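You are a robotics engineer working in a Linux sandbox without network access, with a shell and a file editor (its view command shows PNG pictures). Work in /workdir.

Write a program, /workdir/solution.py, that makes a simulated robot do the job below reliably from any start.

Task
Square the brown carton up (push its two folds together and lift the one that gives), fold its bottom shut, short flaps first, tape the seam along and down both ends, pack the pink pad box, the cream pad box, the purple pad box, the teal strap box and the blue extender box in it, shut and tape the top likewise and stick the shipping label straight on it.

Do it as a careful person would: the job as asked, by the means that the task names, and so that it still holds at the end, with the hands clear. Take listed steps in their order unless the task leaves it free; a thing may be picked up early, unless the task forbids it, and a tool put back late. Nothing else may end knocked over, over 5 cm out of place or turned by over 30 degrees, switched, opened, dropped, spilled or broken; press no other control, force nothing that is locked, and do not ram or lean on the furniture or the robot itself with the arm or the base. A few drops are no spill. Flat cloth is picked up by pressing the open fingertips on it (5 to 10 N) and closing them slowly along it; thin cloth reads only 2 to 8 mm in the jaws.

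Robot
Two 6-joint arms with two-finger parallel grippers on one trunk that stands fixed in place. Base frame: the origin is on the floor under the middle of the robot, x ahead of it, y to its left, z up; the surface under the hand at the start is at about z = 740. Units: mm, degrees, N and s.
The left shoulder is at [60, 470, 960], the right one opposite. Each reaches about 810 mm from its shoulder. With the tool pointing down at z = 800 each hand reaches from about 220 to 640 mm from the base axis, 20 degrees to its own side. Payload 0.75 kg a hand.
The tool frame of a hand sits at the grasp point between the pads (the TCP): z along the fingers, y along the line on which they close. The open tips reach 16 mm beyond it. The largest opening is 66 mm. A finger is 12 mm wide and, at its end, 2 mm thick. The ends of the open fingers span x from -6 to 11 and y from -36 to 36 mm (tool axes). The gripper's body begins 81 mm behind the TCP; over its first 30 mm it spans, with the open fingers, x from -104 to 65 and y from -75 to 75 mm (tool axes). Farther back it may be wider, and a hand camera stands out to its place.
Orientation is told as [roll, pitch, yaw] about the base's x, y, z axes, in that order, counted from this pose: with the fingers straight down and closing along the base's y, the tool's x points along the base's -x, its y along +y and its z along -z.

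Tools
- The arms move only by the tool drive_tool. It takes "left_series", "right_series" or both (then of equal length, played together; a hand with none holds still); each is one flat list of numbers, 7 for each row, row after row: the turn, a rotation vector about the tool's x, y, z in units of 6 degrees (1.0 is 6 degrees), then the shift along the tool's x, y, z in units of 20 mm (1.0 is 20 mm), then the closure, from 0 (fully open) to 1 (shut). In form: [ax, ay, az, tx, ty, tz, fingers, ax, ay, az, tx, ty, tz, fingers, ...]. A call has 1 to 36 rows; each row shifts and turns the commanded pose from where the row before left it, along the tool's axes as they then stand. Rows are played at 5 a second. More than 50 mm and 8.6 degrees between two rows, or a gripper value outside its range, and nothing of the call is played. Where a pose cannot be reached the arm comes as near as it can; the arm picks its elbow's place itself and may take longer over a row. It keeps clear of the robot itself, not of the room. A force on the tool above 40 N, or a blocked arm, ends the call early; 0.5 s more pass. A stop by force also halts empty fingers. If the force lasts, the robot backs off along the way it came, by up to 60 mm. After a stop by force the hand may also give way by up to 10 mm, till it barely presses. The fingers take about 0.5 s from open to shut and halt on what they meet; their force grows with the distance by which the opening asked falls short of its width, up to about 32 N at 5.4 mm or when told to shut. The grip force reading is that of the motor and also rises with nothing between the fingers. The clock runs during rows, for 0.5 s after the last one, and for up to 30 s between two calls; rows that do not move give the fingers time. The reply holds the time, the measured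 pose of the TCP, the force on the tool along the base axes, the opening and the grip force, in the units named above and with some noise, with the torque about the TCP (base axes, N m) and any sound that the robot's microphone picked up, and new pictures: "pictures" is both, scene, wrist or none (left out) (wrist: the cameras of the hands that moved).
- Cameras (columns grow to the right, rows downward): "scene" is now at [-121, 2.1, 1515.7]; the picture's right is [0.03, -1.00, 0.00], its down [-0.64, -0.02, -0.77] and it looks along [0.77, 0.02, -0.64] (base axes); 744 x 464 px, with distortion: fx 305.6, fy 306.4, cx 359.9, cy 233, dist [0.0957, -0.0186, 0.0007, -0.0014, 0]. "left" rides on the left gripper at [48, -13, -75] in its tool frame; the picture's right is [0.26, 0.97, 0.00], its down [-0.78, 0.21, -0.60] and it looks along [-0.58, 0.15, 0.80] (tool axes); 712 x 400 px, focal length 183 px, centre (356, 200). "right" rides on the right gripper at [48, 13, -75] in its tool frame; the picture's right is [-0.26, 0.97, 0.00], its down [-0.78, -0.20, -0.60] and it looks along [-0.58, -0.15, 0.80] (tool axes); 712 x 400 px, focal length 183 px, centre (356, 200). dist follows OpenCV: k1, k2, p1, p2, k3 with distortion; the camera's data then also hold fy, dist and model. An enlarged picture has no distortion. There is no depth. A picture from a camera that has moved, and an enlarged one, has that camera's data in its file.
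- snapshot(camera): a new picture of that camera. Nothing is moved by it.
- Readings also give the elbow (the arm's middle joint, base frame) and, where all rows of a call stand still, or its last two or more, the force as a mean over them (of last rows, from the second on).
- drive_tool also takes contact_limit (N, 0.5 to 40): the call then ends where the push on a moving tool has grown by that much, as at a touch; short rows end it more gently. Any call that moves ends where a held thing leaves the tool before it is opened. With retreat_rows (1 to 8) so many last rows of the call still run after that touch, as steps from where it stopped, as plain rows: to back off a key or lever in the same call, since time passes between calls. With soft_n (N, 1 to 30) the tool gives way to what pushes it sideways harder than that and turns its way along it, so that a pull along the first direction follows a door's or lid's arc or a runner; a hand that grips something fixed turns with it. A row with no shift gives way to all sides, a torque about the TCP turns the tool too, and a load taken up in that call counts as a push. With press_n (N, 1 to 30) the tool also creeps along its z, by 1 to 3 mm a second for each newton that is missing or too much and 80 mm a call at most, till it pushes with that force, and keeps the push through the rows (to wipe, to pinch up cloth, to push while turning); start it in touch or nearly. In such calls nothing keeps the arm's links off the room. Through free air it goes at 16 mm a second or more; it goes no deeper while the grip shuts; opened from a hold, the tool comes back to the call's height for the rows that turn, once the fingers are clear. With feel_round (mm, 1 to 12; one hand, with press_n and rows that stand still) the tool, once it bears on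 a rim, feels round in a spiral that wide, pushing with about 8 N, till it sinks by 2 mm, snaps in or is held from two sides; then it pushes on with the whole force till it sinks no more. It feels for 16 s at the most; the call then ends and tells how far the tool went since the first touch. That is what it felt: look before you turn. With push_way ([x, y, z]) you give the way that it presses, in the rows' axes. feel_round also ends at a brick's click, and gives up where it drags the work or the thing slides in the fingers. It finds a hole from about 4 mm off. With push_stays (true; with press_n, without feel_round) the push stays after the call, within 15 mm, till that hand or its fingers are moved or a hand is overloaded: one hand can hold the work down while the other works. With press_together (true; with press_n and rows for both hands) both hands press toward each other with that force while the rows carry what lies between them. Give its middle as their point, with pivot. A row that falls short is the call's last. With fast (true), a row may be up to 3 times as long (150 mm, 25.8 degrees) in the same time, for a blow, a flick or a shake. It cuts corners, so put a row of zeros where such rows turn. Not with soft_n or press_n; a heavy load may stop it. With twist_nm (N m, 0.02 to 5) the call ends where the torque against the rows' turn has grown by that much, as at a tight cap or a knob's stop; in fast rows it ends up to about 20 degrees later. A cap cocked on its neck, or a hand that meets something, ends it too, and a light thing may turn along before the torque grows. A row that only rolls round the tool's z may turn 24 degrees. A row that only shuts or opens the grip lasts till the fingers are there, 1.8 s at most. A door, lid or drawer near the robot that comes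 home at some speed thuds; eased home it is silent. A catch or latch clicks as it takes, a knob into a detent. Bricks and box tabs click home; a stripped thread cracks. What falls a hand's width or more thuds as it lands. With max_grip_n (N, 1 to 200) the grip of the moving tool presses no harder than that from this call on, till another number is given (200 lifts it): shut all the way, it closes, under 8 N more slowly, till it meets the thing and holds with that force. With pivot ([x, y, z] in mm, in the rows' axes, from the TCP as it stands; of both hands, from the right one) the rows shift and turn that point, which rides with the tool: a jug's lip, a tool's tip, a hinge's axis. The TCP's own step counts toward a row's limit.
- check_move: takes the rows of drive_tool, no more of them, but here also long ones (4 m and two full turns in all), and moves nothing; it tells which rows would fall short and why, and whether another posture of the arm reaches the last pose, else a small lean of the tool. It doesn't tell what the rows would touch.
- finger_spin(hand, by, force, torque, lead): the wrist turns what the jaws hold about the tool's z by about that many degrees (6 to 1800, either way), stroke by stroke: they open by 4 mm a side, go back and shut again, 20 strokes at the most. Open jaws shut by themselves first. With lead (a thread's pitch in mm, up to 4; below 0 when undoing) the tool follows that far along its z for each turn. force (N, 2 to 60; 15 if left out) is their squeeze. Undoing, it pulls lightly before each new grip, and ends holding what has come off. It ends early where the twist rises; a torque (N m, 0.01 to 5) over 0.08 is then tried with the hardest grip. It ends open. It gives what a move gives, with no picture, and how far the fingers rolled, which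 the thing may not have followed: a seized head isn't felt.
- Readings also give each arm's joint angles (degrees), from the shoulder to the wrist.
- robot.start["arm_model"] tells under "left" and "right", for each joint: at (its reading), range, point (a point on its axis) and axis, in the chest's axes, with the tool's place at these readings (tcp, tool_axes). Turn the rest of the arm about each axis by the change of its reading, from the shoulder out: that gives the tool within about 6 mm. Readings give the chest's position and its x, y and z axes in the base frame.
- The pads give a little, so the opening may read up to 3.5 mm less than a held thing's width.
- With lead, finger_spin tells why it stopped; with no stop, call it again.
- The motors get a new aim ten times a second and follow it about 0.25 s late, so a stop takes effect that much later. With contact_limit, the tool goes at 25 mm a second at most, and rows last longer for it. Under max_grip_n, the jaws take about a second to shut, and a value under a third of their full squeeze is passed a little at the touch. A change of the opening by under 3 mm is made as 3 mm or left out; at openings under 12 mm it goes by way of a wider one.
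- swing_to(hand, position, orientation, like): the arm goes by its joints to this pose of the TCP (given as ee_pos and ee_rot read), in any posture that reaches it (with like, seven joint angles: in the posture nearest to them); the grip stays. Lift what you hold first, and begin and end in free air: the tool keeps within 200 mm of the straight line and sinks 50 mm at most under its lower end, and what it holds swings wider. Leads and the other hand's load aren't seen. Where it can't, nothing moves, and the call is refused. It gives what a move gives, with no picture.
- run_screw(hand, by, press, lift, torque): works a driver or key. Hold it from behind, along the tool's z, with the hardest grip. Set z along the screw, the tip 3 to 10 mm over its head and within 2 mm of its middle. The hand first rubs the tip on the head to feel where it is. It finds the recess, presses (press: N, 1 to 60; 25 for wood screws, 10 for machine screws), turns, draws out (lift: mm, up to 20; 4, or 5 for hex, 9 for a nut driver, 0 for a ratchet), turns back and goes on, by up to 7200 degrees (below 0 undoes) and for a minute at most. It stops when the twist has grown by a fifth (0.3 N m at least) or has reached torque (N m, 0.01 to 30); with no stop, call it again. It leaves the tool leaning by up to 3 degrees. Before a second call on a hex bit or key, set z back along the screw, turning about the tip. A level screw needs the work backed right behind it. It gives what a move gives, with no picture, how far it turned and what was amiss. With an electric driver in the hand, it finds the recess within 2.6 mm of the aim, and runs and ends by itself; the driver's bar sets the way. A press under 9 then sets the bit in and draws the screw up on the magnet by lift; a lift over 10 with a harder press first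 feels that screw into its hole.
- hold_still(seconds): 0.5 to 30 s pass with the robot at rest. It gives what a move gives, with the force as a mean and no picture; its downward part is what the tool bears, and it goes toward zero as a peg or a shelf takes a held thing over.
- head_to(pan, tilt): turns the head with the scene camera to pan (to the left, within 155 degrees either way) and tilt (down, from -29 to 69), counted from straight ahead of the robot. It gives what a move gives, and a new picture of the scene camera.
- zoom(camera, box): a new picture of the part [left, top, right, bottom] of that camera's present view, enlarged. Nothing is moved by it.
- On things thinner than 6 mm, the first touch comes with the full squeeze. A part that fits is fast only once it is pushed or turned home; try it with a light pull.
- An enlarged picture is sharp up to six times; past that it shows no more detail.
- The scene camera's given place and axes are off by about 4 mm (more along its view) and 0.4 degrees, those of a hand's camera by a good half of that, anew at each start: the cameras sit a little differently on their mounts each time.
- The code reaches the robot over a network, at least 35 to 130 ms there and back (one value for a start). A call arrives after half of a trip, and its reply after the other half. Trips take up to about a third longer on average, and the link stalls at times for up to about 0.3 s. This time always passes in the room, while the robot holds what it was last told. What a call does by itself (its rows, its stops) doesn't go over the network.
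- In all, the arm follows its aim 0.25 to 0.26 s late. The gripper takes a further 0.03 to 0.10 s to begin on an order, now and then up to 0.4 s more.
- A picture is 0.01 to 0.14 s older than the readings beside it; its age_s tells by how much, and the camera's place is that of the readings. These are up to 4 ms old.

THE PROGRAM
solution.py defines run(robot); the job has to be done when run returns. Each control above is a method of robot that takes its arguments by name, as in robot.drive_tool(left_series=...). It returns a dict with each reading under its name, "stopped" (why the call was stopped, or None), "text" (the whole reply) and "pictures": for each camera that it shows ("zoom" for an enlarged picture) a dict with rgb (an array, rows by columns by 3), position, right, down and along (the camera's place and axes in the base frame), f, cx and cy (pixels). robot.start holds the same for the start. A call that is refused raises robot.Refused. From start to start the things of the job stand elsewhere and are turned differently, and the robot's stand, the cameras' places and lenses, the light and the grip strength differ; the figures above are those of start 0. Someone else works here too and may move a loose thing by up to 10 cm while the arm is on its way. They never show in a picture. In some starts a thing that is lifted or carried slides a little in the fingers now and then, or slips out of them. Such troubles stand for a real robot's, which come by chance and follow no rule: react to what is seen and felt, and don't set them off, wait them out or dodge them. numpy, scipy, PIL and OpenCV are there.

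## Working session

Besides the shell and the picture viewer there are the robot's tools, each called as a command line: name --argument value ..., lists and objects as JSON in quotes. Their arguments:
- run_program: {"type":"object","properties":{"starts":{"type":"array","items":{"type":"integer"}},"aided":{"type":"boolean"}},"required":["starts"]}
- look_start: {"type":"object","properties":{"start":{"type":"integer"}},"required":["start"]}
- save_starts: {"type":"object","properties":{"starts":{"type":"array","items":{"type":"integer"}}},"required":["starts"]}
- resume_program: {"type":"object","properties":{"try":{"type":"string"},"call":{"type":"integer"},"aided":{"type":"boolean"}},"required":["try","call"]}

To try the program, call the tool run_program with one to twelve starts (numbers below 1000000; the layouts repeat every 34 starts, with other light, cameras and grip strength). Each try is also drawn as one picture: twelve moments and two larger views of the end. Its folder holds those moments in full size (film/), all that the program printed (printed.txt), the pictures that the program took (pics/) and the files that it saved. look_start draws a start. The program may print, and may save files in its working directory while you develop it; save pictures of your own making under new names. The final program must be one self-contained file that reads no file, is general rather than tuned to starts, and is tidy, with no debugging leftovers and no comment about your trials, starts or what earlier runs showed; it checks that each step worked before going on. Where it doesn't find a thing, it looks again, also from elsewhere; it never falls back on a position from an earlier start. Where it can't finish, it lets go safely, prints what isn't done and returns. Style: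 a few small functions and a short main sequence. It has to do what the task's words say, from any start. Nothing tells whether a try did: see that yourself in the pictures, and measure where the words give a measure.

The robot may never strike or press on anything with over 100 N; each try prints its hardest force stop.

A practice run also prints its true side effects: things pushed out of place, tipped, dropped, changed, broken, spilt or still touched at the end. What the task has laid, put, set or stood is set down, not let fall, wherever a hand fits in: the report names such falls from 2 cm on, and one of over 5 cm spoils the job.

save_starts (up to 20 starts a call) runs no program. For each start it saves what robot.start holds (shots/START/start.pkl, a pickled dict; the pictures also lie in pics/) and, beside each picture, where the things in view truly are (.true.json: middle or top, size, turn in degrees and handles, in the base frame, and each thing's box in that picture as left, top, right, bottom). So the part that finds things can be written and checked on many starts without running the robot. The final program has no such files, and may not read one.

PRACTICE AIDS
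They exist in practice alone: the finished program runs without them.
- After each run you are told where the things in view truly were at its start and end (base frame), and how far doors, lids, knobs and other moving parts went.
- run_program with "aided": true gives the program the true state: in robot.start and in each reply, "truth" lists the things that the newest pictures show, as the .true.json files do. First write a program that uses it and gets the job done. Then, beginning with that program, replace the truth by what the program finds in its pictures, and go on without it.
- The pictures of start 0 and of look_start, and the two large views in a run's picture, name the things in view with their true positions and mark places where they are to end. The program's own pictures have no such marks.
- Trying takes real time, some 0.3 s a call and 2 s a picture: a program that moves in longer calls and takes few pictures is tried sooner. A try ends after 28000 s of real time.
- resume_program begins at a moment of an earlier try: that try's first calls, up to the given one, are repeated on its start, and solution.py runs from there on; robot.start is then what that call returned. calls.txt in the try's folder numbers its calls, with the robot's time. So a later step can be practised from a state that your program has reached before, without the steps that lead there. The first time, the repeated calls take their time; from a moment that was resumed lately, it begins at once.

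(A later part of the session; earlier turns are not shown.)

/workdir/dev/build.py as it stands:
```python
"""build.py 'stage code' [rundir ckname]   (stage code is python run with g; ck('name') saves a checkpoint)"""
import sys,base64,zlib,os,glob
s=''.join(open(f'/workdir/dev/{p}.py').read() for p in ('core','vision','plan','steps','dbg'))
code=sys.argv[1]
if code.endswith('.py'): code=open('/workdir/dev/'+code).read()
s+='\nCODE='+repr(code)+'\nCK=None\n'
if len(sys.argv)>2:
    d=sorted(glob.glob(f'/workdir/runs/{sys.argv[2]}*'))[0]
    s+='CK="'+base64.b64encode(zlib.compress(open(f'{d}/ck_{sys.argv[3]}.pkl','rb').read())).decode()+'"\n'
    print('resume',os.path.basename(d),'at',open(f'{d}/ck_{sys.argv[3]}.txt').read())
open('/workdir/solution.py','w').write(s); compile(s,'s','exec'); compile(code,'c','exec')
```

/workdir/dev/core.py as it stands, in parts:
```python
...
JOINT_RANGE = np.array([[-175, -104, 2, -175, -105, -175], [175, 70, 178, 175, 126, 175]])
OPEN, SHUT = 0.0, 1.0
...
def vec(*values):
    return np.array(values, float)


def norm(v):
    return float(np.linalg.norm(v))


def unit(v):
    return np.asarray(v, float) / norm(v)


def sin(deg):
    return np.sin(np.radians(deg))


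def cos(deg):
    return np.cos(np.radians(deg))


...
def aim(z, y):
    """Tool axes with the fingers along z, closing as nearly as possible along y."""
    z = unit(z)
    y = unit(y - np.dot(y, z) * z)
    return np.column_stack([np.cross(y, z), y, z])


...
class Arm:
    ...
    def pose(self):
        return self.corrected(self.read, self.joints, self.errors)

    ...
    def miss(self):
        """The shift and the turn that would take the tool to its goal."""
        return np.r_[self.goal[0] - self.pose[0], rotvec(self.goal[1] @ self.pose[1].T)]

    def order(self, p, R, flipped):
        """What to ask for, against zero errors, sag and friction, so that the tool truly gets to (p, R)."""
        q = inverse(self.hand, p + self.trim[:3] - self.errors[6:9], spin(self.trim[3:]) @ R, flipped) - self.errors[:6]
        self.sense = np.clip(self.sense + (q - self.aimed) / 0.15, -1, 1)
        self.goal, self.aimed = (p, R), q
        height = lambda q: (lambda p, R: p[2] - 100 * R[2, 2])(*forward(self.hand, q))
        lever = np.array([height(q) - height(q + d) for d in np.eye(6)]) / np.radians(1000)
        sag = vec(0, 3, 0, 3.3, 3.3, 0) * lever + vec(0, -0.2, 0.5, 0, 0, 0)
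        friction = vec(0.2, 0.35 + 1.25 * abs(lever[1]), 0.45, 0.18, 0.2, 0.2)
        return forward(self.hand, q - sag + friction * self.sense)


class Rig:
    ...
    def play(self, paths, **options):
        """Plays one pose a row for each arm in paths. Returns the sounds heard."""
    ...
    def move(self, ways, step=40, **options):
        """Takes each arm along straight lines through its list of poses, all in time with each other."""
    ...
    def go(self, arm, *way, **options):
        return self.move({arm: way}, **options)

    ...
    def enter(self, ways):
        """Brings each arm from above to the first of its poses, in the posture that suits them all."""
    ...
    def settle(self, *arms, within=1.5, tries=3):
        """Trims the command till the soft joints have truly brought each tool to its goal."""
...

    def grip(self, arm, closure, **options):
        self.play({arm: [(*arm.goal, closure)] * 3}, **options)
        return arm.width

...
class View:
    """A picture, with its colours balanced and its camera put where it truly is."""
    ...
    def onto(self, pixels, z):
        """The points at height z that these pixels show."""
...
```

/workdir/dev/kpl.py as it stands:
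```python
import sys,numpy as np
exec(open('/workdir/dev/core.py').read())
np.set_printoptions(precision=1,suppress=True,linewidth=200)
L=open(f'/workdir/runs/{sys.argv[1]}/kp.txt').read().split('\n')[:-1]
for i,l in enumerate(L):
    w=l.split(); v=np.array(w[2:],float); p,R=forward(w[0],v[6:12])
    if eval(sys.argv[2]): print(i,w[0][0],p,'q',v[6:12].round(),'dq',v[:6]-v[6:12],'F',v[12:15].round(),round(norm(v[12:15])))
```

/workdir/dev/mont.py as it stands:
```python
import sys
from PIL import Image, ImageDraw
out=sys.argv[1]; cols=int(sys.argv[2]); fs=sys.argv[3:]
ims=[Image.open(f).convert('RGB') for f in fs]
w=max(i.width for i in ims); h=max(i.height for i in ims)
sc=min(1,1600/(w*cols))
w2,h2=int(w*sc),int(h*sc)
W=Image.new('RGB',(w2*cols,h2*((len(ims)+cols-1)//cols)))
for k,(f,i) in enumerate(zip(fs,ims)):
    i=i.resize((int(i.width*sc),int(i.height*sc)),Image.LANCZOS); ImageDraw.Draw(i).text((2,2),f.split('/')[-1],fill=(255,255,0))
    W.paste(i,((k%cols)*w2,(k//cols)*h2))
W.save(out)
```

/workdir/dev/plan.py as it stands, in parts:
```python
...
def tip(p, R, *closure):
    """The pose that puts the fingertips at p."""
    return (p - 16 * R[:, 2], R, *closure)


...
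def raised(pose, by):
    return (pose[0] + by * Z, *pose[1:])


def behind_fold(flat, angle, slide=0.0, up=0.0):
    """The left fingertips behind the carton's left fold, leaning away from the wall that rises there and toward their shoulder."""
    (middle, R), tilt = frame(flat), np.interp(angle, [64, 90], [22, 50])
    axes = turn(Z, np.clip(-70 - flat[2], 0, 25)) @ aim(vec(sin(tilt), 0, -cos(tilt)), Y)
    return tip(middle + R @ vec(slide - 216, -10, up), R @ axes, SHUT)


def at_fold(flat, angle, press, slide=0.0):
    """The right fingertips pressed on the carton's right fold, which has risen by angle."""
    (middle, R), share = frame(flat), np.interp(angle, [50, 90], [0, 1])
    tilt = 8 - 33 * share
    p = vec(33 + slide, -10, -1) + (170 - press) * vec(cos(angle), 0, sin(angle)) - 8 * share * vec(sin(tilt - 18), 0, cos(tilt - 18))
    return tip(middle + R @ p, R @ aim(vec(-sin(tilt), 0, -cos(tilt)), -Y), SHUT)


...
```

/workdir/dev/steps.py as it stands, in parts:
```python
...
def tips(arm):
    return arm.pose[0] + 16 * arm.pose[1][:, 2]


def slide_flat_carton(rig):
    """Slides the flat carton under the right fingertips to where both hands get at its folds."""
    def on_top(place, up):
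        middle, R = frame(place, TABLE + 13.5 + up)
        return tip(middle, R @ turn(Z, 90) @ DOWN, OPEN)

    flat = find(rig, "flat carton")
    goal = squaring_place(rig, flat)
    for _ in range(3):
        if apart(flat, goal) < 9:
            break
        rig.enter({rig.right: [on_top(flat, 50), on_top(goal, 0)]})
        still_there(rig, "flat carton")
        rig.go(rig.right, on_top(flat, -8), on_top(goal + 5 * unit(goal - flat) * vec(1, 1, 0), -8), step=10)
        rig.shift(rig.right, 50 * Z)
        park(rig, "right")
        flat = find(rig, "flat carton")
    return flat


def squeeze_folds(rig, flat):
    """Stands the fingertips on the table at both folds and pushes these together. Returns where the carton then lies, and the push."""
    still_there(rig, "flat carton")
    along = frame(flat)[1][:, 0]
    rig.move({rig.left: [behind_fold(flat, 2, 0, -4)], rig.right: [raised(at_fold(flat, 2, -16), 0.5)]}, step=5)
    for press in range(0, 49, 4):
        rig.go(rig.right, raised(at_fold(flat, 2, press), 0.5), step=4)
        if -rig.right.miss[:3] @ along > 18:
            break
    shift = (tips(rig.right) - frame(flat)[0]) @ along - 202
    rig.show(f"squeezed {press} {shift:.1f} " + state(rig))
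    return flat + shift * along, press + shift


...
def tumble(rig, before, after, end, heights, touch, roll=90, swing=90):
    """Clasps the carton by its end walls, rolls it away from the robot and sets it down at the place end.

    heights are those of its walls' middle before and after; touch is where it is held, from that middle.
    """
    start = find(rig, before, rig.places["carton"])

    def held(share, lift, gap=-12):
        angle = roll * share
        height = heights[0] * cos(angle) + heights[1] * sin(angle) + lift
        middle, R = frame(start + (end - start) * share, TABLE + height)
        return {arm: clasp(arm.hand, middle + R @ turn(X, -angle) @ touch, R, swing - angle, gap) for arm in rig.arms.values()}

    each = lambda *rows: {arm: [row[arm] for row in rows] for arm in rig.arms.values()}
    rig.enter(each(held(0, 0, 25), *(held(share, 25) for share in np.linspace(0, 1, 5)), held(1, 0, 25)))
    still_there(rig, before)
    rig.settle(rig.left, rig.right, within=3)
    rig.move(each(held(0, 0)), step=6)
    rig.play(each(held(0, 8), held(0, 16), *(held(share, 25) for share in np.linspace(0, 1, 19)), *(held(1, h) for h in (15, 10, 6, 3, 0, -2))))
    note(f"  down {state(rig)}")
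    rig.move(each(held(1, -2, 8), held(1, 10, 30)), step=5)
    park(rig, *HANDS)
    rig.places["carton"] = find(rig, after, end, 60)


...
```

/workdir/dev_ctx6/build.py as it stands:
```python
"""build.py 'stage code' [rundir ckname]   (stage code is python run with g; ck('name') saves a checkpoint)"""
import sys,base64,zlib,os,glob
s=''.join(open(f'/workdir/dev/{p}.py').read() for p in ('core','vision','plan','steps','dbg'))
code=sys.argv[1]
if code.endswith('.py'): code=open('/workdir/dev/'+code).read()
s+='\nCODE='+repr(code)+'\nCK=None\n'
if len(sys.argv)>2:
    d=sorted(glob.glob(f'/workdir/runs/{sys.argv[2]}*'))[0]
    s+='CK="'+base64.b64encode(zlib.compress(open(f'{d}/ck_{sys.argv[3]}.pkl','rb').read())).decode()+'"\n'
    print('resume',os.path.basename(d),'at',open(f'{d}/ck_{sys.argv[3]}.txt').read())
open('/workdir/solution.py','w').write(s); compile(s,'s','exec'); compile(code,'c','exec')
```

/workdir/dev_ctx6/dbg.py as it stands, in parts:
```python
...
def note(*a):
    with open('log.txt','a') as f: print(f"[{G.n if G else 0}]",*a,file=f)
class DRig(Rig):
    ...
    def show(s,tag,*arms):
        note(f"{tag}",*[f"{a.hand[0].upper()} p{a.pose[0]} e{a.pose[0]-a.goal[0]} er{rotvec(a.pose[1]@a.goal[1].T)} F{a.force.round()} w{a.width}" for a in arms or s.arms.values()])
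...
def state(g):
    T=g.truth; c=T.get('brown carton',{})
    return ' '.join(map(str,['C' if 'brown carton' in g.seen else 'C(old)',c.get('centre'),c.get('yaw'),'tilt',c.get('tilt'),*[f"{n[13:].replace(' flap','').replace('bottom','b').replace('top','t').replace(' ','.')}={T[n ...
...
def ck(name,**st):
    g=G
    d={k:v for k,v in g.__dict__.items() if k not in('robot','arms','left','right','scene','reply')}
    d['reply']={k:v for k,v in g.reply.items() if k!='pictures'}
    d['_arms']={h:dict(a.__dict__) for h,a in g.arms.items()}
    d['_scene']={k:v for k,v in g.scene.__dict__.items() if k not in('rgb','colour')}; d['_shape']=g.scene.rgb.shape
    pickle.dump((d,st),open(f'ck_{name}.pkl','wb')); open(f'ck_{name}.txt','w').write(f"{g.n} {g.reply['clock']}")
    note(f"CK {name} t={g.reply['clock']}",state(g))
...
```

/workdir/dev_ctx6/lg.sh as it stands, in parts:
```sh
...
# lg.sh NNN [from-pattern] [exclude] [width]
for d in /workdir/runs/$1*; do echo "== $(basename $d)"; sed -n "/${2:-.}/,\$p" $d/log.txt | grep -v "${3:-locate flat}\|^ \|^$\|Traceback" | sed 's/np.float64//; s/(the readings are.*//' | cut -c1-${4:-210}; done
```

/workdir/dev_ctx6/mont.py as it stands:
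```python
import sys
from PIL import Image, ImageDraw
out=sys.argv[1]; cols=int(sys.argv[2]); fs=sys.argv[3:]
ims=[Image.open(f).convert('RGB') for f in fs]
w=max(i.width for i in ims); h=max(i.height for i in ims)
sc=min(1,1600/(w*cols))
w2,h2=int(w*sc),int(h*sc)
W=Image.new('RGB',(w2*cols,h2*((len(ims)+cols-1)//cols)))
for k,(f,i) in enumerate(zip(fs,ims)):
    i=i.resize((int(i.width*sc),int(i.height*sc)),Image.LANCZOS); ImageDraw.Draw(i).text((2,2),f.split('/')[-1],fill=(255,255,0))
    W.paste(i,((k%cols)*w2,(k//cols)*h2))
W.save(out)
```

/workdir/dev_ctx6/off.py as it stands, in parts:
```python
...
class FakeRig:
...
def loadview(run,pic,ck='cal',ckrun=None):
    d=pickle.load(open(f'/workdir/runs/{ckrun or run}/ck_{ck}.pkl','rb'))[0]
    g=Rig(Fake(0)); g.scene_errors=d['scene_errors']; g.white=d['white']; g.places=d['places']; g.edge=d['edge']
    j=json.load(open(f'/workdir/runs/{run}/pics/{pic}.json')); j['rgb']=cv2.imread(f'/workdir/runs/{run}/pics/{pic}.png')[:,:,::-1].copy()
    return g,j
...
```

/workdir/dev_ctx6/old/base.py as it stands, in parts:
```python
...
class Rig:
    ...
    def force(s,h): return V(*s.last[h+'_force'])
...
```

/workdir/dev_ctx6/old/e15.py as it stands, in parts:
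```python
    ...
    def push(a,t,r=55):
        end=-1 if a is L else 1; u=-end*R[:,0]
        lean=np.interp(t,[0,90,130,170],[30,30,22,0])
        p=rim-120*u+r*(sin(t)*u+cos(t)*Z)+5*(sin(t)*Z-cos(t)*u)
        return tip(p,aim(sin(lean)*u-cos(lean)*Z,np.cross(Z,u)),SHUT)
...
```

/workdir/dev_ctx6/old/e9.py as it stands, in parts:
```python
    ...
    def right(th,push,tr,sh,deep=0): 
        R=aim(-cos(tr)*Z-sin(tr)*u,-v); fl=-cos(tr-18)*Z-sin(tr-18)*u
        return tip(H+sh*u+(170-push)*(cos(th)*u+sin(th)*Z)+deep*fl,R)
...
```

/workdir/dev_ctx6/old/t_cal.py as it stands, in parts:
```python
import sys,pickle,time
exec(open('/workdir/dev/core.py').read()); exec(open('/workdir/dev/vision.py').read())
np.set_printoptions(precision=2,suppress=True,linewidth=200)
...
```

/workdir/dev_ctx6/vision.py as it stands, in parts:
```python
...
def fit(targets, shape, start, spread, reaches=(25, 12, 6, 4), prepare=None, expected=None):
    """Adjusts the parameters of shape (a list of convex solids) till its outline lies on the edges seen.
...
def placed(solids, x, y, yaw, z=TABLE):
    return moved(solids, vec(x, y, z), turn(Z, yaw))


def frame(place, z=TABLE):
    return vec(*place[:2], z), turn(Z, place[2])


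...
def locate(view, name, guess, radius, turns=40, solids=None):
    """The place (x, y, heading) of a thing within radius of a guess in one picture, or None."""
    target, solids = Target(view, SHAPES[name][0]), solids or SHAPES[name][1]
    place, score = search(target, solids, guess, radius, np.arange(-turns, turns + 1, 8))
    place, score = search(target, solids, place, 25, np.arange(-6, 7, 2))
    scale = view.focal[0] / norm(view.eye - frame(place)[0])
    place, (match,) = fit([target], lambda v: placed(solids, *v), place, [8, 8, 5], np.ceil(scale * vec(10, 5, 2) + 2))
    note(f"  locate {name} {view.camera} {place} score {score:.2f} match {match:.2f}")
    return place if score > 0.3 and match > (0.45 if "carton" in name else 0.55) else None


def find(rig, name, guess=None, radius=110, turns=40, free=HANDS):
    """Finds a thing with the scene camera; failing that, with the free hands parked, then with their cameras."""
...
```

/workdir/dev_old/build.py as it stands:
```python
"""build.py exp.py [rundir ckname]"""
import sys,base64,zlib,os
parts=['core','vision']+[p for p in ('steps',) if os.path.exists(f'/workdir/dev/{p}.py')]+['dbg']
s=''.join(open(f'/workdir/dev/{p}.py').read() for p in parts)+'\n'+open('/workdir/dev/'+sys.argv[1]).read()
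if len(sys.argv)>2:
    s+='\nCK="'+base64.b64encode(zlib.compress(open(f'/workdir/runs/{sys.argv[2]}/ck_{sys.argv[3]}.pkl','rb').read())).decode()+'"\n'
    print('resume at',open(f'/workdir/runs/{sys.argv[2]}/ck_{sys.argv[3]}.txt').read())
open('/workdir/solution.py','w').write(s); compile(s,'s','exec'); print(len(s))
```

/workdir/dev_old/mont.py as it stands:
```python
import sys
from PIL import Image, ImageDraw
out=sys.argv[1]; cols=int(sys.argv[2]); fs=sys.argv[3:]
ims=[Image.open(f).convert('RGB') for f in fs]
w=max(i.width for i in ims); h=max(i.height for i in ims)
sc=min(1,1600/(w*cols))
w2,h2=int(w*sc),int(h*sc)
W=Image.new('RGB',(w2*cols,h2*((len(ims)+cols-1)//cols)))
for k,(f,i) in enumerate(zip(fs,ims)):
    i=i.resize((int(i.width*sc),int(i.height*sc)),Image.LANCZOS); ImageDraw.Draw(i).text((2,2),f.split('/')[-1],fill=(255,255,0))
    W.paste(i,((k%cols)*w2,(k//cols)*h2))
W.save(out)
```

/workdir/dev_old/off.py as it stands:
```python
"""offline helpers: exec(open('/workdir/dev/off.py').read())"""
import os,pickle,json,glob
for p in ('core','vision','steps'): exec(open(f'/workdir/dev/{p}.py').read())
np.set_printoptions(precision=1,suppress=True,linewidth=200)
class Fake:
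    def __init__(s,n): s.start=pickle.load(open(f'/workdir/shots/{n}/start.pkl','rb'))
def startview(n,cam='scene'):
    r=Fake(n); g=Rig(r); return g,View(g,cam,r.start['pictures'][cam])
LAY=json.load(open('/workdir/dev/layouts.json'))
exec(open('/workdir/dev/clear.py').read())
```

```bash
cd /workdir && python3 - <<'E'
s=open('dev/core.py').read()
s=s.replace('''        self.sense = np.clip(self.sense''','''        q = np.clip(q, *(JOINT_RANGE + [[2, 2, 14, 2, 1.5, 2], [-2] * 6]))
        self.sense = np.clip(self.sense''')
s=s.replace('''    def grip(self, arm, closure''','''    def press_in(self, poses, depths, lag):
        """Takes arms through poses(depth), depth by depth, till they trail by lag in all or meet a firm push. Returns that depth."""
        for depth in depths:
            self.move({arm: [pose] for arm, pose in poses(depth).items()}, step=5)
            ways = {arm: unit(pose[0] - arm.goal[0]) for arm, pose in poses(depth + 1).items()}
            note(f"   press {depth}", [(round(arm.miss[:3] @ way), round(norm(arm.force))) for arm, way in ways.items()])
            if sum(arm.miss[:3] @ way for arm, way in ways.items()) > lag or max(norm(arm.force) for arm in ways) > 31:
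                break
        return depth

    def grip(self, arm, closure''')
open('dev/core.py','w').write(s)
s=open('dev/vision.py').read()
s=s.replace('''    place, (match,) = fit([target], lambda v: placed(solids, *v), place, [8, 8, 5], np.ceil(scale * vec(10, 5, 2) + 2))
''','''    fits = [fit([target], lambda v: placed(solids, *v), start, [8, 8, 5], np.ceil(scale * vec(10, 5, 2) + 2)) for start in (place, guess)]
    place, (match,) = max(fits, key=lambda found: found[1])
''')
open('dev/vision.py','w').write(s)
s=open('dev/steps.py').read()
s=s.replace('''    for press in range(0, 49, 4):
        rig.go(rig.right, raised(at_fold(flat, 2, press), 0.5), step=4)
        if -rig.right.miss[:3] @ along > 18:
            break
''','''    press = rig.press_in(lambda depth: {rig.right: raised(at_fold(flat, 2, depth), 0.5)}, range(0, 49, 4), 16)
''')
s=s.replace('''        rig.go(rig.right, on_top(flat, -8), on_top(goal + 5 * unit(goal - flat) * vec(1, 1, 0), -8), step=10)''','''        rig.go(rig.right, *(on_top(place, -8) for place in np.linspace(flat, goal + 5 * unit(goal - flat), 8)), step=10)''')
s=s.replace('''    def held(share, lift, gap=-12):''','''    def held(share, lift, gap):''')
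s=s.replace('''    rig.enter(each(held(0, 0, 25), *(held(share, 25) for share in np.linspace(0, 1, 5)), held(1, 0, 25)))''','''    rig.enter(each(held(0, 0, 25), *(held(share, 25, -8) for share in np.linspace(0, 1, 5)), held(1, 0, 25)))''')
s=s.replace('''    rig.move(each(held(0, 0)), step=6)
    rig.play(each(held(0, 8), held(0, 16), *(held(share, 25) for share in np.linspace(0, 1, 19)), *(held(1, h) for h in (15, 10, 6, 3, 0, -2))))''','''    gap = -rig.press_in(lambda depth: held(0, 0, -depth), range(0, 17, 2), 15)
    steps = [(0, 8), (0, 16), *((share, 25) for share in np.linspace(0, 1, 19)), *((1, lift) for lift in (15, 10, 6, 3, 0, -2))]
    rig.play(each(*(held(*step, gap) for step in steps)))''')
s=s.replace('''    note(f"  down {state(rig)}")''','''    rig.show(f"  down {state(rig)}")''')
open('dev/steps.py','w').write(s)
E
python3 dev/build.py x3.py
```

```text
(no output)
```

run_program --starts '[5,32,21]' --aided true

```text
start 5: the program ran to its end; ended at 94 s after 83 calls; force stops 0; side effects: order carton back is still touched; picture: runs/062_start5/film.png
truly, at the start (base frame, mm): brown carton middle [427.0, -69.0, 742.0], turned -77.0 degrees; pink pad box middle [396.0, 121.0, 767.0], turned -177.0 degrees; brown carton inside top [383.0, -79.0, 828.0], turned -77.0 degrees; cream pad box middle [541.0, 123.0, 767.0], turned 178.0 degrees; purple pad box middle [350.0, 206.0, 767.0], turned -179.0 degrees; teal strap box middle [473.0, 208.0, 764.0], turned -176.0 degrees; blue extender box middle [584.0, 210.0, 764.0], turned 177.0 degrees; shipping label middle [717.0, -289.0, 815.0], turned -70.0 degrees; goods board middle [465.0, 165.0, 744.0], turned 91.0 degrees; brown carton back bottom flap middle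 [372.0, -256.0, 752.0], turned to 0.0 degrees (shut 90.0, open 0.0); brown carton back wall middle [464.0, -235.0, 752.0], turned to 178.0 degrees (shut 90.0, open 0.0); brown carton front bottom flap middle [335.0, -90.0, 742.0], turned to 0.0 degrees (shut 90.0, open 0.0); brown carton left bottom flap middle [331.0, -55.0, 749.0], turned to 0.0 degrees (shut 90.0, open 0.0); brown carton left wall middle [419.0, -35.0, 749.0], turned to 2.0 degrees (shut 90.0, open 0.0); brown carton back top flap middle [555.0, -215.0, 752.0], turned to 0.0 degrees (shut 90.0, open 0.0); brown carton front top flap middle [518.0, -49.0, 742.0], turned to 0.0 degrees (shut 90.0, open 0.0)
truly, at the end (base frame, mm): brown carton middle [375.0, -78.0, 742.0], turned -78.0 degrees; pink pad box middle [396.0, 121.0, 767.0], turned -177.0 degrees; brown carton inside top [332.0, -88.0, 829.0], turned -78.0 degrees; cream pad box middle [541.0, 123.0, 767.0], turned 178.0 degrees; purple pad box middle [350.0, 206.0, 767.0], turned -179.0 degrees; teal strap box middle [473.0, 208.0, 764.0], turned -176.0 degrees; blue extender box middle [584.0, 210.0, 764.0], turned 177.0 degrees; shipping label middle [717.0, -289.0, 815.0], turned -70.0 degrees; brown carton right wall middle [418.0, -279.0, 744.0], turned to 2.0 degrees (shut 90.0, open 0.0); brown carton left wall middle [368.0, -44.0, 750.0], turned to 2.0 degrees (shut 90.0, open 0.0); brown carton right bottom flap middle [330.0, -298.0, 744.0], turned to 0.2 degrees (shut 90.0, open 0.0); brown carton back wall middle [410.0, -245.0, 751.0], turned to 178.0 degrees (shut 90.0, open 0.0); brown carton left bottom flap middle [280.0, -63.0, 749.0], turned to 0.0 degrees (shut 90.0, open 0.0); brown carton right top flap middle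 [506.0, -260.0, 744.0], turned to -0.0 degrees (shut 90.0, open 0.0); brown carton back bottom flap middle [318.0, -264.0, 751.0], turned to 0.1 degrees (shut 90.0, open 0.0); brown carton left top flap middle [456.0, -25.0, 750.0], turned to 0.0 degrees (shut 90.0, open 0.0)
truly, parts that move: brown carton back bottom flap turns from 90 (shut) to 0 (open) degrees: 0 at the start, 0 to 0.1 on the way, 0.1 at the end; brown carton back wall turns from 90 (shut) to 0 (open) degrees: 178 at the start, 178 to 178 on the way, 178 at the end; brown carton front bottom flap turns from 90 (shut) to 0 (open) degrees: 0 at the start, 0 to 0.3 on the way, 0.3 at the end; brown carton left bottom flap turns from 90 (shut) to 0 (open) degrees: 0 at the start, 0 to 0 on the way, 0 at the end; brown carton left wall turns from 90 (shut) to 0 (open) degrees: 2 at the start, 2 to 2 on the way, 2 at the end; brown carton back top flap turns from 90 (shut) to 0 (open) degrees: 0 at the start, 0 to 0.1 on the way, 0.1 at the end; brown carton front top flap turns from 90 (shut) to 0 (open) degrees: 0 at the start, 0 to 0 on the way, 0 at the end; brown carton left top flap turns from 90 (shut) to 0 (open) degrees: 0 at the start, 0 to 0 on the way, 0 at the end
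EXC Failed('the carton has not opened')

start 32: the program ran to its end; ended at 116 s after 100 calls; force stops 0; side effects: none; picture: runs/062_start32/film.png
truly, at the start (base frame, mm): brown carton middle [432.0, -159.0, 742.0], turned -114.0 degrees; pink pad box middle [515.0, 173.0, 767.0], turned 2.0 degrees; brown carton inside top [392.0, -140.0, 828.0], turned -114.0 degrees; cream pad box middle [370.0, 173.0, 767.0], turned -3.0 degrees; purple pad box middle [560.0, 87.0, 767.0], turned 0.0 degrees; teal strap box middle [437.0, 87.0, 764.0], turned 3.0 degrees; blue extender box middle [325.0, 87.0, 764.0], turned -4.0 degrees; shipping label middle [698.0, -383.0, 815.0], turned -75.0 degrees; brown carton back wall middle [362.0, -313.0, 752.0], turned to 178.0 degrees (shut 90.0, open 0.0); brown carton back bottom flap middle [277.0, -275.0, 752.0], turned to 0.0 degrees (shut 90.0, open 0.0); brown carton left wall middle [447.0, -127.0, 749.0], turned to 2.0 degrees (shut 90.0, open 0.0); brown carton back top flap middle [448.0, -352.0, 752.0], turned to 0.0 degrees (shut 90.0, open 0.0); brown carton front bottom flap middle [347.0, -120.0, 742.0], turned to 0.0 degrees (shut 90.0, open 0.0); brown carton left bottom flap middle [365.0, -90.0, 749.0], turned to 0.0 degrees (shut 90.0, open 0.0); brown carton front top flap middle [518.0, -197.0, 742.0], turned to 0.0 degrees (shut 90.0, open 0.0); brown carton left top flap middle [529.0, -164.0, 749.0], turned to 0.0 degrees (shut 90.0, open 0.0)
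truly, at the end (base frame, mm): brown carton middle [341.0, -113.0, 742.0], turned -108.0 degrees; pink pad box middle [515.0, 173.0, 767.0], turned 2.0 degrees; brown carton inside top [299.0, -99.0, 828.0], turned -108.0 degrees; cream pad box middle [370.0, 173.0, 767.0], turned -3.0 degrees; purple pad box middle [560.0, 87.0, 767.0], turned 0.0 degrees; teal strap box middle [437.0, 87.0, 764.0], turned 3.0 degrees; blue extender box middle [325.0, 87.0, 764.0], turned -4.0 degrees; shipping label middle [698.0, -383.0, 815.0], turned -75.0 degrees; brown carton right wall middle [277.0, -308.0, 745.0], turned to 2.0 degrees (shut 90.0, open 0.0); brown carton back wall middle [288.0, -275.0, 752.0], turned to 178.0 degrees (shut 90.0, open 0.0); brown carton right bottom flap middle [192.0, -280.0, 745.0], turned to -0.0 degrees (shut 90.0, open 0.0); brown carton left wall middle [352.0, -80.0, 749.0], turned to 2.0 degrees (shut 90.0, open 0.0); brown carton right top flap middle [363.0, -336.0, 745.0], turned to -0.0 degrees (shut 90.0, open 0.0); brown carton back bottom flap middle [199.0, -245.0, 752.0], turned to 0.0 degrees (shut 90.0, open 0.0); brown carton back top flap middle [377.0, -304.0, 752.0], turned to 0.0 degrees (shut 90.0, open 0.0); brown carton left bottom flap middle [267.0, -52.0, 749.0], turned to 0.0 degrees (shut 90.0, open 0.0)
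truly, parts that move: brown carton back wall turns from 90 (shut) to 0 (open) degrees: 178 at the start, 178 to 178 on the way, 178 at the end; brown carton back bottom flap turns from 90 (shut) to 0 (open) degrees: 0 at the start, 0 to 0 on the way, 0 at the end; brown carton left wall turns from 90 (shut) to 0 (open) degrees: 2 at the start, 2 to 2 on the way, 2 at the end; brown carton back top flap turns from 90 (shut) to 0 (open) degrees: 0 at the start, 0 to 0 on the way, 0 at the end; brown carton front bottom flap turns from 90 (shut) to 0 (open) degrees: 0 at the start, 0 to 0.1 on the way, 0.1 at the end; brown carton left bottom flap turns from 90 (shut) to 0 (open) degrees: 0 at the start, 0 to 0 on the way, 0 at the end; brown carton front top flap turns from 90 (shut) to 0 (open) degrees: 0 at the start, 0 to 0 on the way, 0 at the end; brown carton left top flap turns from 90 (shut) to 0 (open) degrees: 0 at the start, 0 to 0 on the way, 0 at the end
EXC Failed('the carton has not opened')

start 21: the program ran to its end; ended at 99 s after 85 calls; force stops 1, the hardest at 40 N; side effects: order carton back is still touched; order carton left is still touched; picture: runs/062_start21/film.png
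truly, at the start (base frame, mm): pink pad box middle [385.0, 27.0, 767.0], turned 177.0 degrees; brown carton inside top [391.0, -189.0, 828.0], turned -81.0 degrees; cream pad box middle [530.0, 13.0, 767.0], turned 172.0 degrees; purple pad box middle [349.0, 117.0, 767.0], turned 175.0 degrees; teal strap box middle [471.0, 105.0, 764.0], turned 178.0 degrees; blue extender box middle [583.0, 95.0, 764.0], turned 171.0 degrees; shipping label middle [702.0, -352.0, 815.0], turned -114.0 degrees; brown carton left bottom flap middle [341.0, -162.0, 749.0], turned to 0.0 degrees (shut 90.0, open 0.0); brown carton front bottom flap middle [342.0, -197.0, 742.0], turned to 0.0 degrees (shut 90.0, open 0.0); brown carton left wall middle [429.0, -147.0, 749.0], turned to 2.0 degrees (shut 90.0, open 0.0); brown carton back bottom flap middle [369.0, -365.0, 752.0], turned to 0.0 degrees (shut 90.0, open 0.0); brown carton back wall middle [462.0, -350.0, 752.0], turned to 178.0 degrees (shut 90.0, open 0.0); brown carton left top flap middle [518.0, -133.0, 749.0], turned to 0.0 degrees (shut 90.0, open 0.0); brown carton front top flap middle [528.0, -167.0, 742.0], turned to 0.0 degrees (shut 90.0, open 0.0); brown carton back top flap middle [554.0, -335.0, 752.0], turned to 0.0 degrees (shut 90.0, open 0.0); goods board middle [459.0, 63.0, 744.0], turned 85.0 degrees
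truly, at the end (base frame, mm): brown carton middle [394.0, -263.0, 745.0], turned -83.0 degrees; pink pad box middle [385.0, 27.0, 767.0], turned 177.0 degrees; cream pad box middle [530.0, 13.0, 767.0], turned 172.0 degrees; purple pad box middle [349.0, 117.0, 767.0], turned 175.0 degrees; teal strap box middle [471.0, 105.0, 764.0], turned 178.0 degrees; blue extender box middle [583.0, 95.0, 764.0], turned 171.0 degrees; shipping label middle [702.0, -352.0, 815.0], turned -114.0 degrees; brown carton left wall middle [378.0, -134.0, 834.0], turned to 96.7 degrees (shut 90.0, open 0.0); brown carton right wall middle [409.0, -376.0, 829.0], turned to 96.7 degrees (shut 90.0, open 0.0); brown carton left bottom flap middle [289.0, -146.0, 835.0], turned to 0.0 degrees (shut 90.0, open 0.0); brown carton back wall middle [394.0, -247.0, 918.0], turned to 83.3 degrees (shut 90.0, open 0.0); brown carton right bottom flap middle [320.0, -387.0, 830.0], turned to -0.0 degrees (shut 90.0, open 0.0); brown carton left top flap middle [467.0, -123.0, 833.0], turned to 0.0 degrees (shut 90.0, open 0.0); brown carton right top flap middle [499.0, -364.0, 828.0], turned to -0.0 degrees (shut 90.0, open 0.0); brown carton back bottom flap middle [301.0, -259.0, 919.0], turned to 0.0 degrees (shut 90.0, open 0.0); brown carton back top flap middle [487.0, -235.0, 917.0], turned to 0.0 degrees (shut 90.0, open 0.0)
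truly, parts that move: brown carton left bottom flap turns from 90 (shut) to 0 (open) degrees: 0 at the start, 0 to 0 on the way, 0 at the end; brown carton front bottom flap turns from 90 (shut) to 0 (open) degrees: 0 at the start, 0 to 0.2 on the way, 0.2 at the end; brown carton left wall turns from 90 (shut) to 0 (open) degrees: 2 at the start, 2 to 96.7 on the way, 96.7 at the end; brown carton back bottom flap turns from 90 (shut) to 0 (open) degrees: 0 at the start, 0 to 0 on the way, 0 at the end; brown carton back wall turns from 90 (shut) to 0 (open) degrees: 178 at the start, 83.3 to 178 on the way, 83.3 at the end; brown carton left top flap turns from 90 (shut) to 0 (open) degrees: 0 at the start, 0 to 0 on the way, 0 at the end; brown carton front top flap turns from 90 (shut) to 0 (open) degrees: 0 at the start, 0 to 0 on the way, 0 at the end; brown carton back top flap turns from 90 (shut) to 0 (open) degrees: 0 at the start, 0 to 0 on the way, 0 at the end
EXC Failed('a move was cut short: stopped in row 28 (right hand): the force on the tool passed its limit at 40 N (the readings are from after the stop); the commanded pose is now the measured one')
```

```bash
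cd /workdir && for s in 5 32 21; do echo == $s; sed -n '/CK cal/,$p' runs/062_start$s/log.txt | grep -v "^ \|^$\|Traceback\|EXC\|run_path" | sed 's/np.float64//; s/(the readings are.*//' | awk '/press [0-9]/{sub(/.*press/,""); printf "%s", $0; next} {print}' | cut -c1-420; done
```

```text
== 5
[51] CK cal t=47.3 C [427.0, -69.0, 742.0] -77.0 tilt 0 left.wall=2
[55]   opened [ 455.8 -156.4  -78.2   -0.1] score 0.93 match 0.86 | C [427.0, -69.0, 742.0] -77.0 tilt 0
[56]   locate flat carton scene [ 448.6 -154.7  -77.7] score 0.94 match 0.96
[56]   best 7 [ 390.  -167.4  -77.7]
[59]   locate flat carton scene [ 448.5 -154.7  -77.8] score 0.85 match 0.89
[64]   locate flat carton scene [ 394.7 -165.9  -79.7] score 0.92 match 0.94
[73]   locate flat carton scene [ 394.4 -166.1  -79.8] score 0.88 match 0.84
 0 [(1, 6)] 4 [(5, 10)] 8 [(9, 14)] 12 [(12, 19)] 16 [(16, 23)][79] squeezed 16 1.3 C [376.0, -74.0, 742.0] -79.0 tilt 0 back.wall=178 left.wall=2 L p[345.5  48.2 756.7] e[ 1.2 -2.3  5.9] er[-0.2 -0.   0.3] F[-10.  16.  18.] w0.0 R p[ 425.  -369.   762.5] e[  6.4 -15.3   1.8] er[-0.7 -0.9 -1.2] F[-10. -19.   7.] w0.0
[80]   lifted C [376.0, -78.0, 742.0] -78.0 tilt 0 back.wall=178 left.wall=2 375.8927966215763
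[81]   opened [ 402.4 -165.6  -79.4   -0.1] score 0.87 match 0.81 | C [376.0, -78.0, 742.0] -78.0 tilt 0 back.wall=178 left.wall=2
[82] at exc L p[347.5  45.2 756.7] e[ 3.2 -5.3  5.9] er[-0.7 -0.5  0.3] F[-6.  5. 10.] w0.0 R p[ 419.6 -351.7  770.3] e[1.1 1.8 4.8] er[ 0.3 -0.6  0.4] F[ 1. -0. 13.] w0.0
[82] C [375.0, -78.0, 742.0] -78.0 tilt 0 back.wall=178 left.wall=2
== 32
[45] CK cal t=35.4 C(old) [432.0, -159.0, 742.0] -114.0 tilt 0 back.wall=178
[48]   opened [ 406.8 -238.1 -114.3   -0.9] score 0.89 match 0.92 | C [432.0, -159.0, 742.0] -114.0 tilt 0 back.wall=178
[49]   locate flat carton scene [ 399.9 -233.9 -114.2] score 0.91 match 0.84
[49]   best 8 [ 308.7 -192.9 -100.2]
[52]   locate flat carton scene [ 399.9 -233.9 -114.3] score 0.84 match 0.78
[57]   locate flat carton scene [ 318.1 -191.1 -108.2] score 0.80 match 0.62
[60]   locate flat carton scene [ 318.  -191.1 -108.2] score 0.70 match 0.53
[65]   locate flat carton scene [ 317.6 -191.4 -108.1] score 0.79 match 0.62
[68]   locate flat carton scene [ 317.6 -191.4 -108.2] score 0.70 match 0.53
[73]   locate flat carton scene [ 317.  -191.9 -108.1] score 0.79 match 0.63
[82]   locate flat carton scene [ 317.  -191.9 -108.1] score 0.75 match 0.54
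 0 [(-1, 12)] 4 [(-1, 11)] 8 [(-2, 11)] 12 [(-1, 11)] 16 [(-1, 12)] 20 [(-1, 11)] 24 [(-1, 10)] 28 [(-2, 11)] 32 [(-2, 11)] 36 [(-2, 11)] 40 [(-1, 11)] 44 [(-1, 11)] 48 [(-2, 11)][96] squeezed 48 -49.4 C [341.0, -113.0, 742.0] -108.0 tilt 0 back.wall=178 left.wall=2 L p[375.4  20.7 757.3] e[ 1.4 -1.7  6.5] er[-0.6 -0.4 -0.1] F[-7. 10. 14.] w0.0 R p[ 259.4 -336.1  775.4] e[ 0.7  2.1 15.8] er[ 0.1 -0.8  0.3] F[-8. -6. 
[97]   lifted C [341.0, -113.0, 742.0] -108.0 tilt 0 back.wall=178 left.wall=2 337.2443515314949
[98]   opened [ 324.9 -197.  -107.9   -1.7] score 0.73 match 0.53 | C [341.0, -113.0, 742.0] -108.0 tilt 0 back.wall=178 left.wall=2
[99] at exc L p[375.6  20.5 757.3] e[ 1.6 -1.9  6.5] er[-0.6 -0.4 -0.1] F[-6. 10. 14.] w0.0 R p[ 259.1 -336.5  782.4] e[ 0.3  1.4 15.6] er[-0.  -0.2  0.1] F[2. 2. 7.] w0.0
[99] C [341.0, -113.0, 742.0] -108.0 tilt 0 back.wall=178 left.wall=2
== 21
[51] CK cal t=46.6 C [435.0, -182.0, 742.0] -81.0 tilt 0 left.wall=2
[56]   opened [ 460.4 -265.3  -81.     0.1] score 0.87 match 0.83 | C [435.0, -182.0, 742.0] -81.0 tilt 0 back.wall=178
[57]   locate flat carton scene [ 453.6 -262.8  -80.5] score 0.90 match 0.94
[57]   best 1 [ 392.7 -262.9  -80.5]
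[60]   locate flat carton scene [ 453.5 -262.8  -80.5] score 0.80 match 0.87
[65]   locate flat carton scene [ 395.5 -262.1  -81.8] score 0.88 match 0.96
[74]   locate flat carton scene [ 395.5 -262.3  -81.8] score 0.84 match 0.80
 0 [(-2, 13)] 4 [(3, 14)] 8 [(7, 17)] 12 [(10, 21)] 16 [(14, 25)] 20 [(18, 26)][81] squeezed 20 -0.5 C [378.0, -173.0, 742.0] -82.0 tilt 0 back.wall=178 left.wall=2 L p[351.9 -46.2 759.3] e[-0.7 -2.   8.4] er[-0.4  0.1 -0.2] F[-12.  21.  18.] w0.0 R p[ 417.1 -464.6  762. ] e[  5.  -17.8   1.4] er[-0.8 -1.1 -0.6] F[ 13. -22.  -5.] w0.0
[82]   lifted C [378.0, -175.0, 743.0] -82.0 tilt 0 back.wall=130 left.wall=50 380.1786235668657
[83]   opened [ 392.7 -227.6  -81.7   49.5] score 0.77 match 0.90 | C [378.0, -175.0, 743.0] -82.0 tilt 0 back.wall=130 left.wall=50
[84]   ! drive_tool ['stopped in row 28 (right hand): the force on the tool passed its limit at 40 N 
[84] at exc L p[ 366.7 -128.   759.3] e[0. 0. 0.] er[0. 0. 0.] F[ 0.  0. -0.] w0.0 R p[ 407.2 -366.5  927.6] e[0. 0. 0.] er[0. 0. 0.] F[2. 0. 2.] w0.4
[84] C [394.0, -263.0, 745.0] -83.0 tilt 1 back.wall=83 left.wall=97
```

```bash
cd /workdir && for r in 061_start5 061_start33 061_start21 053_start16 049_start3 ; do echo $r; python3 dev/kpl.py $r "(w[0]=='right' and 890<p[2]<935 and R[2,2]<-.8 and p[1]>-420) or (w[0]=='left' and p[2]<775 and R[2,2]>-.75)" | head -3; done; python3 dev/kpl.py 062_start32 "w[0]=='right' and p[2]<790 and p[0]<270" | head -4;  python3 dev/mont.py view/a.png 2 $(ls runs/062_start32/pics/*.png | tail -3 | head -2)
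```

```text
061_start5
54 l [356.7 -37.9 762.6] q [ -56.   45.   98. -139.   18.  154.] dq [-0.1 -0.6 -0.1  0.4  0.5 -0.3] F [0. 2. 4.] 4
55 r [ 396.4 -272.3  918.6] q [ 39.  18.  95. -17.  79. -51.] dq [ 0.5  2.5 -0.3  1.1 -1.   0.5] F [-18. -17.  24.] 35
59 r [ 403.1 -318.9  917.7] q [ 29.  13. 102. -10.  72. -62.] dq [-0.3 -1.9 -0.3  0.4  0.2 -0.3] F [12.  7. -1.] 14
061_start33
54 l [421.4 -76.6 754.6] q [-52.  56.  74. -79.  15.  91.] dq [-0.4 -2.5 -0.2  1.3  0.  -1.5] F [ 10.  -8. -11.] 17
55 r [ 429.7 -315.8  929.3] q [ 33.  20.  92. -21.  82. -48.] dq [-0.1  2.4  0.1  0.5 -1.3  0.4] F [-20. -11.  24.] 34
59 r [ 426.7 -369.8  925.8] q [ 23.  14. 100. -16.  75. -59.] dq [-0.2 -2.1  0.3  0.2 -0.4  0. ] F [14.  6. -1.] 16
061_start21
59 l [ 358.8 -132.9  756. ] q [-62.  57.  71. -67.   5.  74.] dq [-0.  -2.8  0.  -0.2 -0.1  0.3] F [  6.  -6. -13.] 16
60 r [ 403.4 -371.5  926.9] q [ 30.  10. 108. -27.  73. -60.] dq [ 0.2  2.7 -0.1  0.9 -1.4  0.6] F [-20. -10.  29.] 37
053_start16
53 l [322.5  92.8 751.4] q [ -48.   35.  125. -145.   29.  165.] dq [-0.6 -0.3 -1.  -0.5  0.7  0.3] F [-6. 14.  6.] 17
54 r [ 373.3 -150.4  919.6] q [ 53.  32.  73. -16.  91. -45.] dq [ 0.3  1.5  0.   0.9 -0.9  0.5] F [-12. -19.  16.] 28
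58 r [ 378.  -201.5  919.6] q [ 45.  22.  88. -11.  81. -52.] dq [-0.3 -2.5  0.2  0.3 -0.2 -0.1] F [12. 12.  0.] 17
049_start3
50 r [ 240.2 -402.5  777.4] q [ 13.   3. 157.  25.  17. -81.] dq [ 0.4  0.4  0.4  0.9 -0.8 -0.7] F [ 1. -2.  7.] 7
52 r [ 237.3 -400.4  775.5] q [ 14.   3. 158.  27.  17. -82.] dq [ 0.6  0.1  0.4 -0.  -0.7  0.4] F [ 4. -0.  6.] 7
56 r [ 236.1 -400.5  775. ] q [ 14.   3. 158.  27.  17. -83.] dq [  0.6   5.1   0.3  10.3  -5.1 -10.2] F [ 3. -1.  5.] 6
57 r [ 243.2 -385.1  775. ] q [ 18.   4. 156.  25.  16. -77.] dq [ 0.4  4.9 -0.5  9.2 -4.5 -9.3] F [-8. -5.  7.] 12Traceback (most recent call last):
  File "/workdir/dev/kpl.py", line 4, in <module>
    L=open(f'/workdir/runs/{sys.argv[1]}/kp.txt').read().split('\n')[:-1]
      ~~~~^^^^^^^^^^^^^^^^^^^^^^^^^^^^^^^^^^^^^^^
FileNotFoundError: [Errno 2] No such file or directory: '/workdir/runs/049_start3/kp.txt'
```

View /workdir/view/a.png

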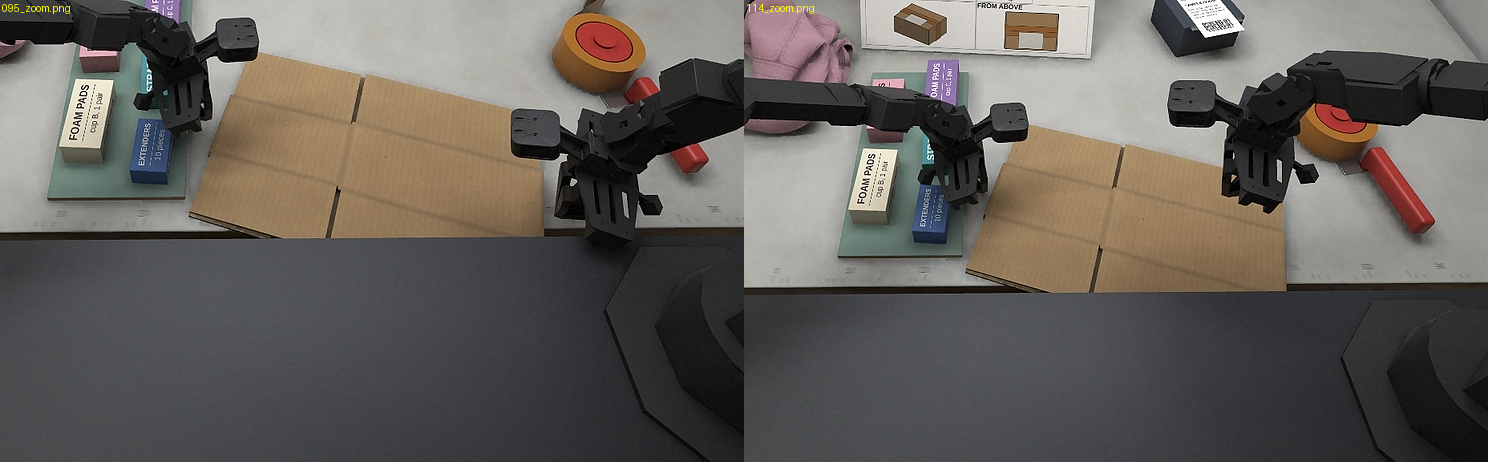

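```bash
cd /workdir && ls runs/062_start32/film | tail -4; python3 dev/mont.py view/a.png 2 $(ls runs/062_start32/film/* | tail -2); python3 - <<'E'
exec(open('/workdir/dev/off.py').read())
g,j=loadview('062_start32','095_zoom'); v=View(g,'scene',j)
for z in (740,760): print(v.onto([(100,238),(400,238),(700,236)],z))
print([FakeRig(n).edge for n in range(34)])
E
```

```text
08_90s.png
09_102s.png
10_116s.png
11_116s.png
[[ 223.2  146.2  740. ]
 [ 221.4 -210.6  740. ]
 [ 222.  -568.7  740. ]]
[[ 214.1  142.4  760. ]
 [ 212.3 -205.1  760. ]
 [ 212.8 -553.9  760. ]]
[230.0, 225.0, 220.0, 285.0, 230.0, 235.0, 235.0, 230.0, 270.0, 290.0, 290.0, 280.0, 235.0, 230.0, 230.0, 235.0, 220.0, 230.0, 235.0, 280.0, 230.0, 230.0, 230.0, 285.0, 230.0, 230.0, 235.0, 280.0, 225.0, 230.0, 225.0, 235.0, 240.0, 285.0]
```

View /workdir/view/a.png

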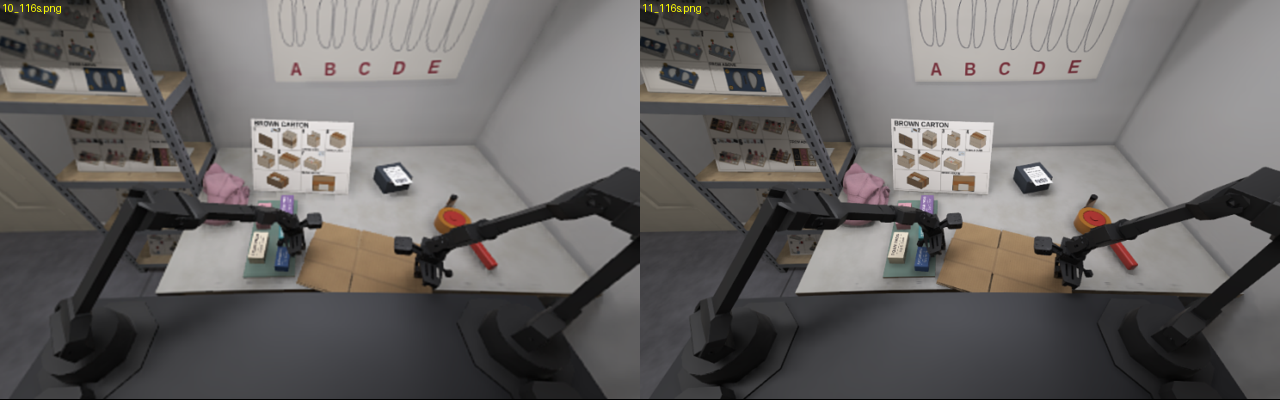

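```bash
cd /workdir; cat > dev/x4.py <<'E'
flat=slide_flat_carton(g); L,Rt=g.left,g.right
def rp(flat,angle,press,tilt,z):
    m,R=frame(flat)
    p=vec(33,-10,-5.93+2.6+8*sin(tilt)+z)+(170-press)*vec(cos(angle),0,sin(angle))+press*sin(2)*Z
    return tip(m+R@p,R@aim(vec(-sin(tilt),0,-cos(tilt)),-Y),SHUT)
g.enter({L:[behind_fold(flat,2,0,50),behind_fold(flat,2)],Rt:[raised(at_fold(flat,2,-16),50),at_fold(flat,2,0)]})
ck('hover',flat=flat)
def wall():
    T=g.truth; return round(T['brown carton left wall']['now'],1),T['brown carton']['tilt']
def trial(tilt,z,lag,lp=-4):
    global flat
    flat=find(g,'flat carton',free=(),radius=40); along=frame(flat)[1][:,0]
    g.move({L:[behind_fold(flat,2,0,22)],Rt:[raised(rp(flat,2,-18,tilt,z),16)]},step=20); g.settle(L,Rt)
    g.move({L:[behind_fold(flat,2,0,lp)],Rt:[rp(flat,2,-18,tilt,z)]},step=5)
    if z>0: g.settle(Rt,within=1)
    for press in range(-4,49,3):
        g.go(Rt,rp(flat,2,press,tilt,z),step=5)
        if -Rt.miss[:3]@along>lag or norm(Rt.force)>33: break
    s=f"T tilt {tilt} z {z} lag {lag} lp {lp}: press {press} lag {-Rt.miss[:3]@along:.0f} tipz {tips(Rt)[2]-742.6-8*sin(tilt):.1f} FR {Rt.force@along:.0f} FL {L.force@along:.0f} Lmiss {L.miss[:3]@along:.0f} {wall()}"
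    for a in (6,12):
        g.go(Rt,*(rp(flat,b,press,tilt,z) for b in np.arange(a-3,a+.1,1)),step=9); s+=f" {wall()}"
    ok=wall()[0]>5
    note(s,'OPEN' if ok else '--')
    g.go(Rt,*(rp(flat,b,press*(b-2)/10,tilt,z+3) for b in range(11,1,-2)),raised(rp(flat,2,-18,tilt,z),8),step=9)
    g.move({L:[behind_fold(flat,2,0,30)],Rt:[raised(rp(flat,2,-18,tilt,z),30)]},step=20)
    return ok
for tilt,z in ((8,-2),(8,3),(22,-2),(22,2),(22,4),(22,6),(15,-2),(15,4)):
    for lag in (6,10,14,19):
        if trial(tilt,z,lag): break
E
python3 dev/build.py x4.py 062_start5 cal
```

```text
resume 062_start5 at 51 47.3
```

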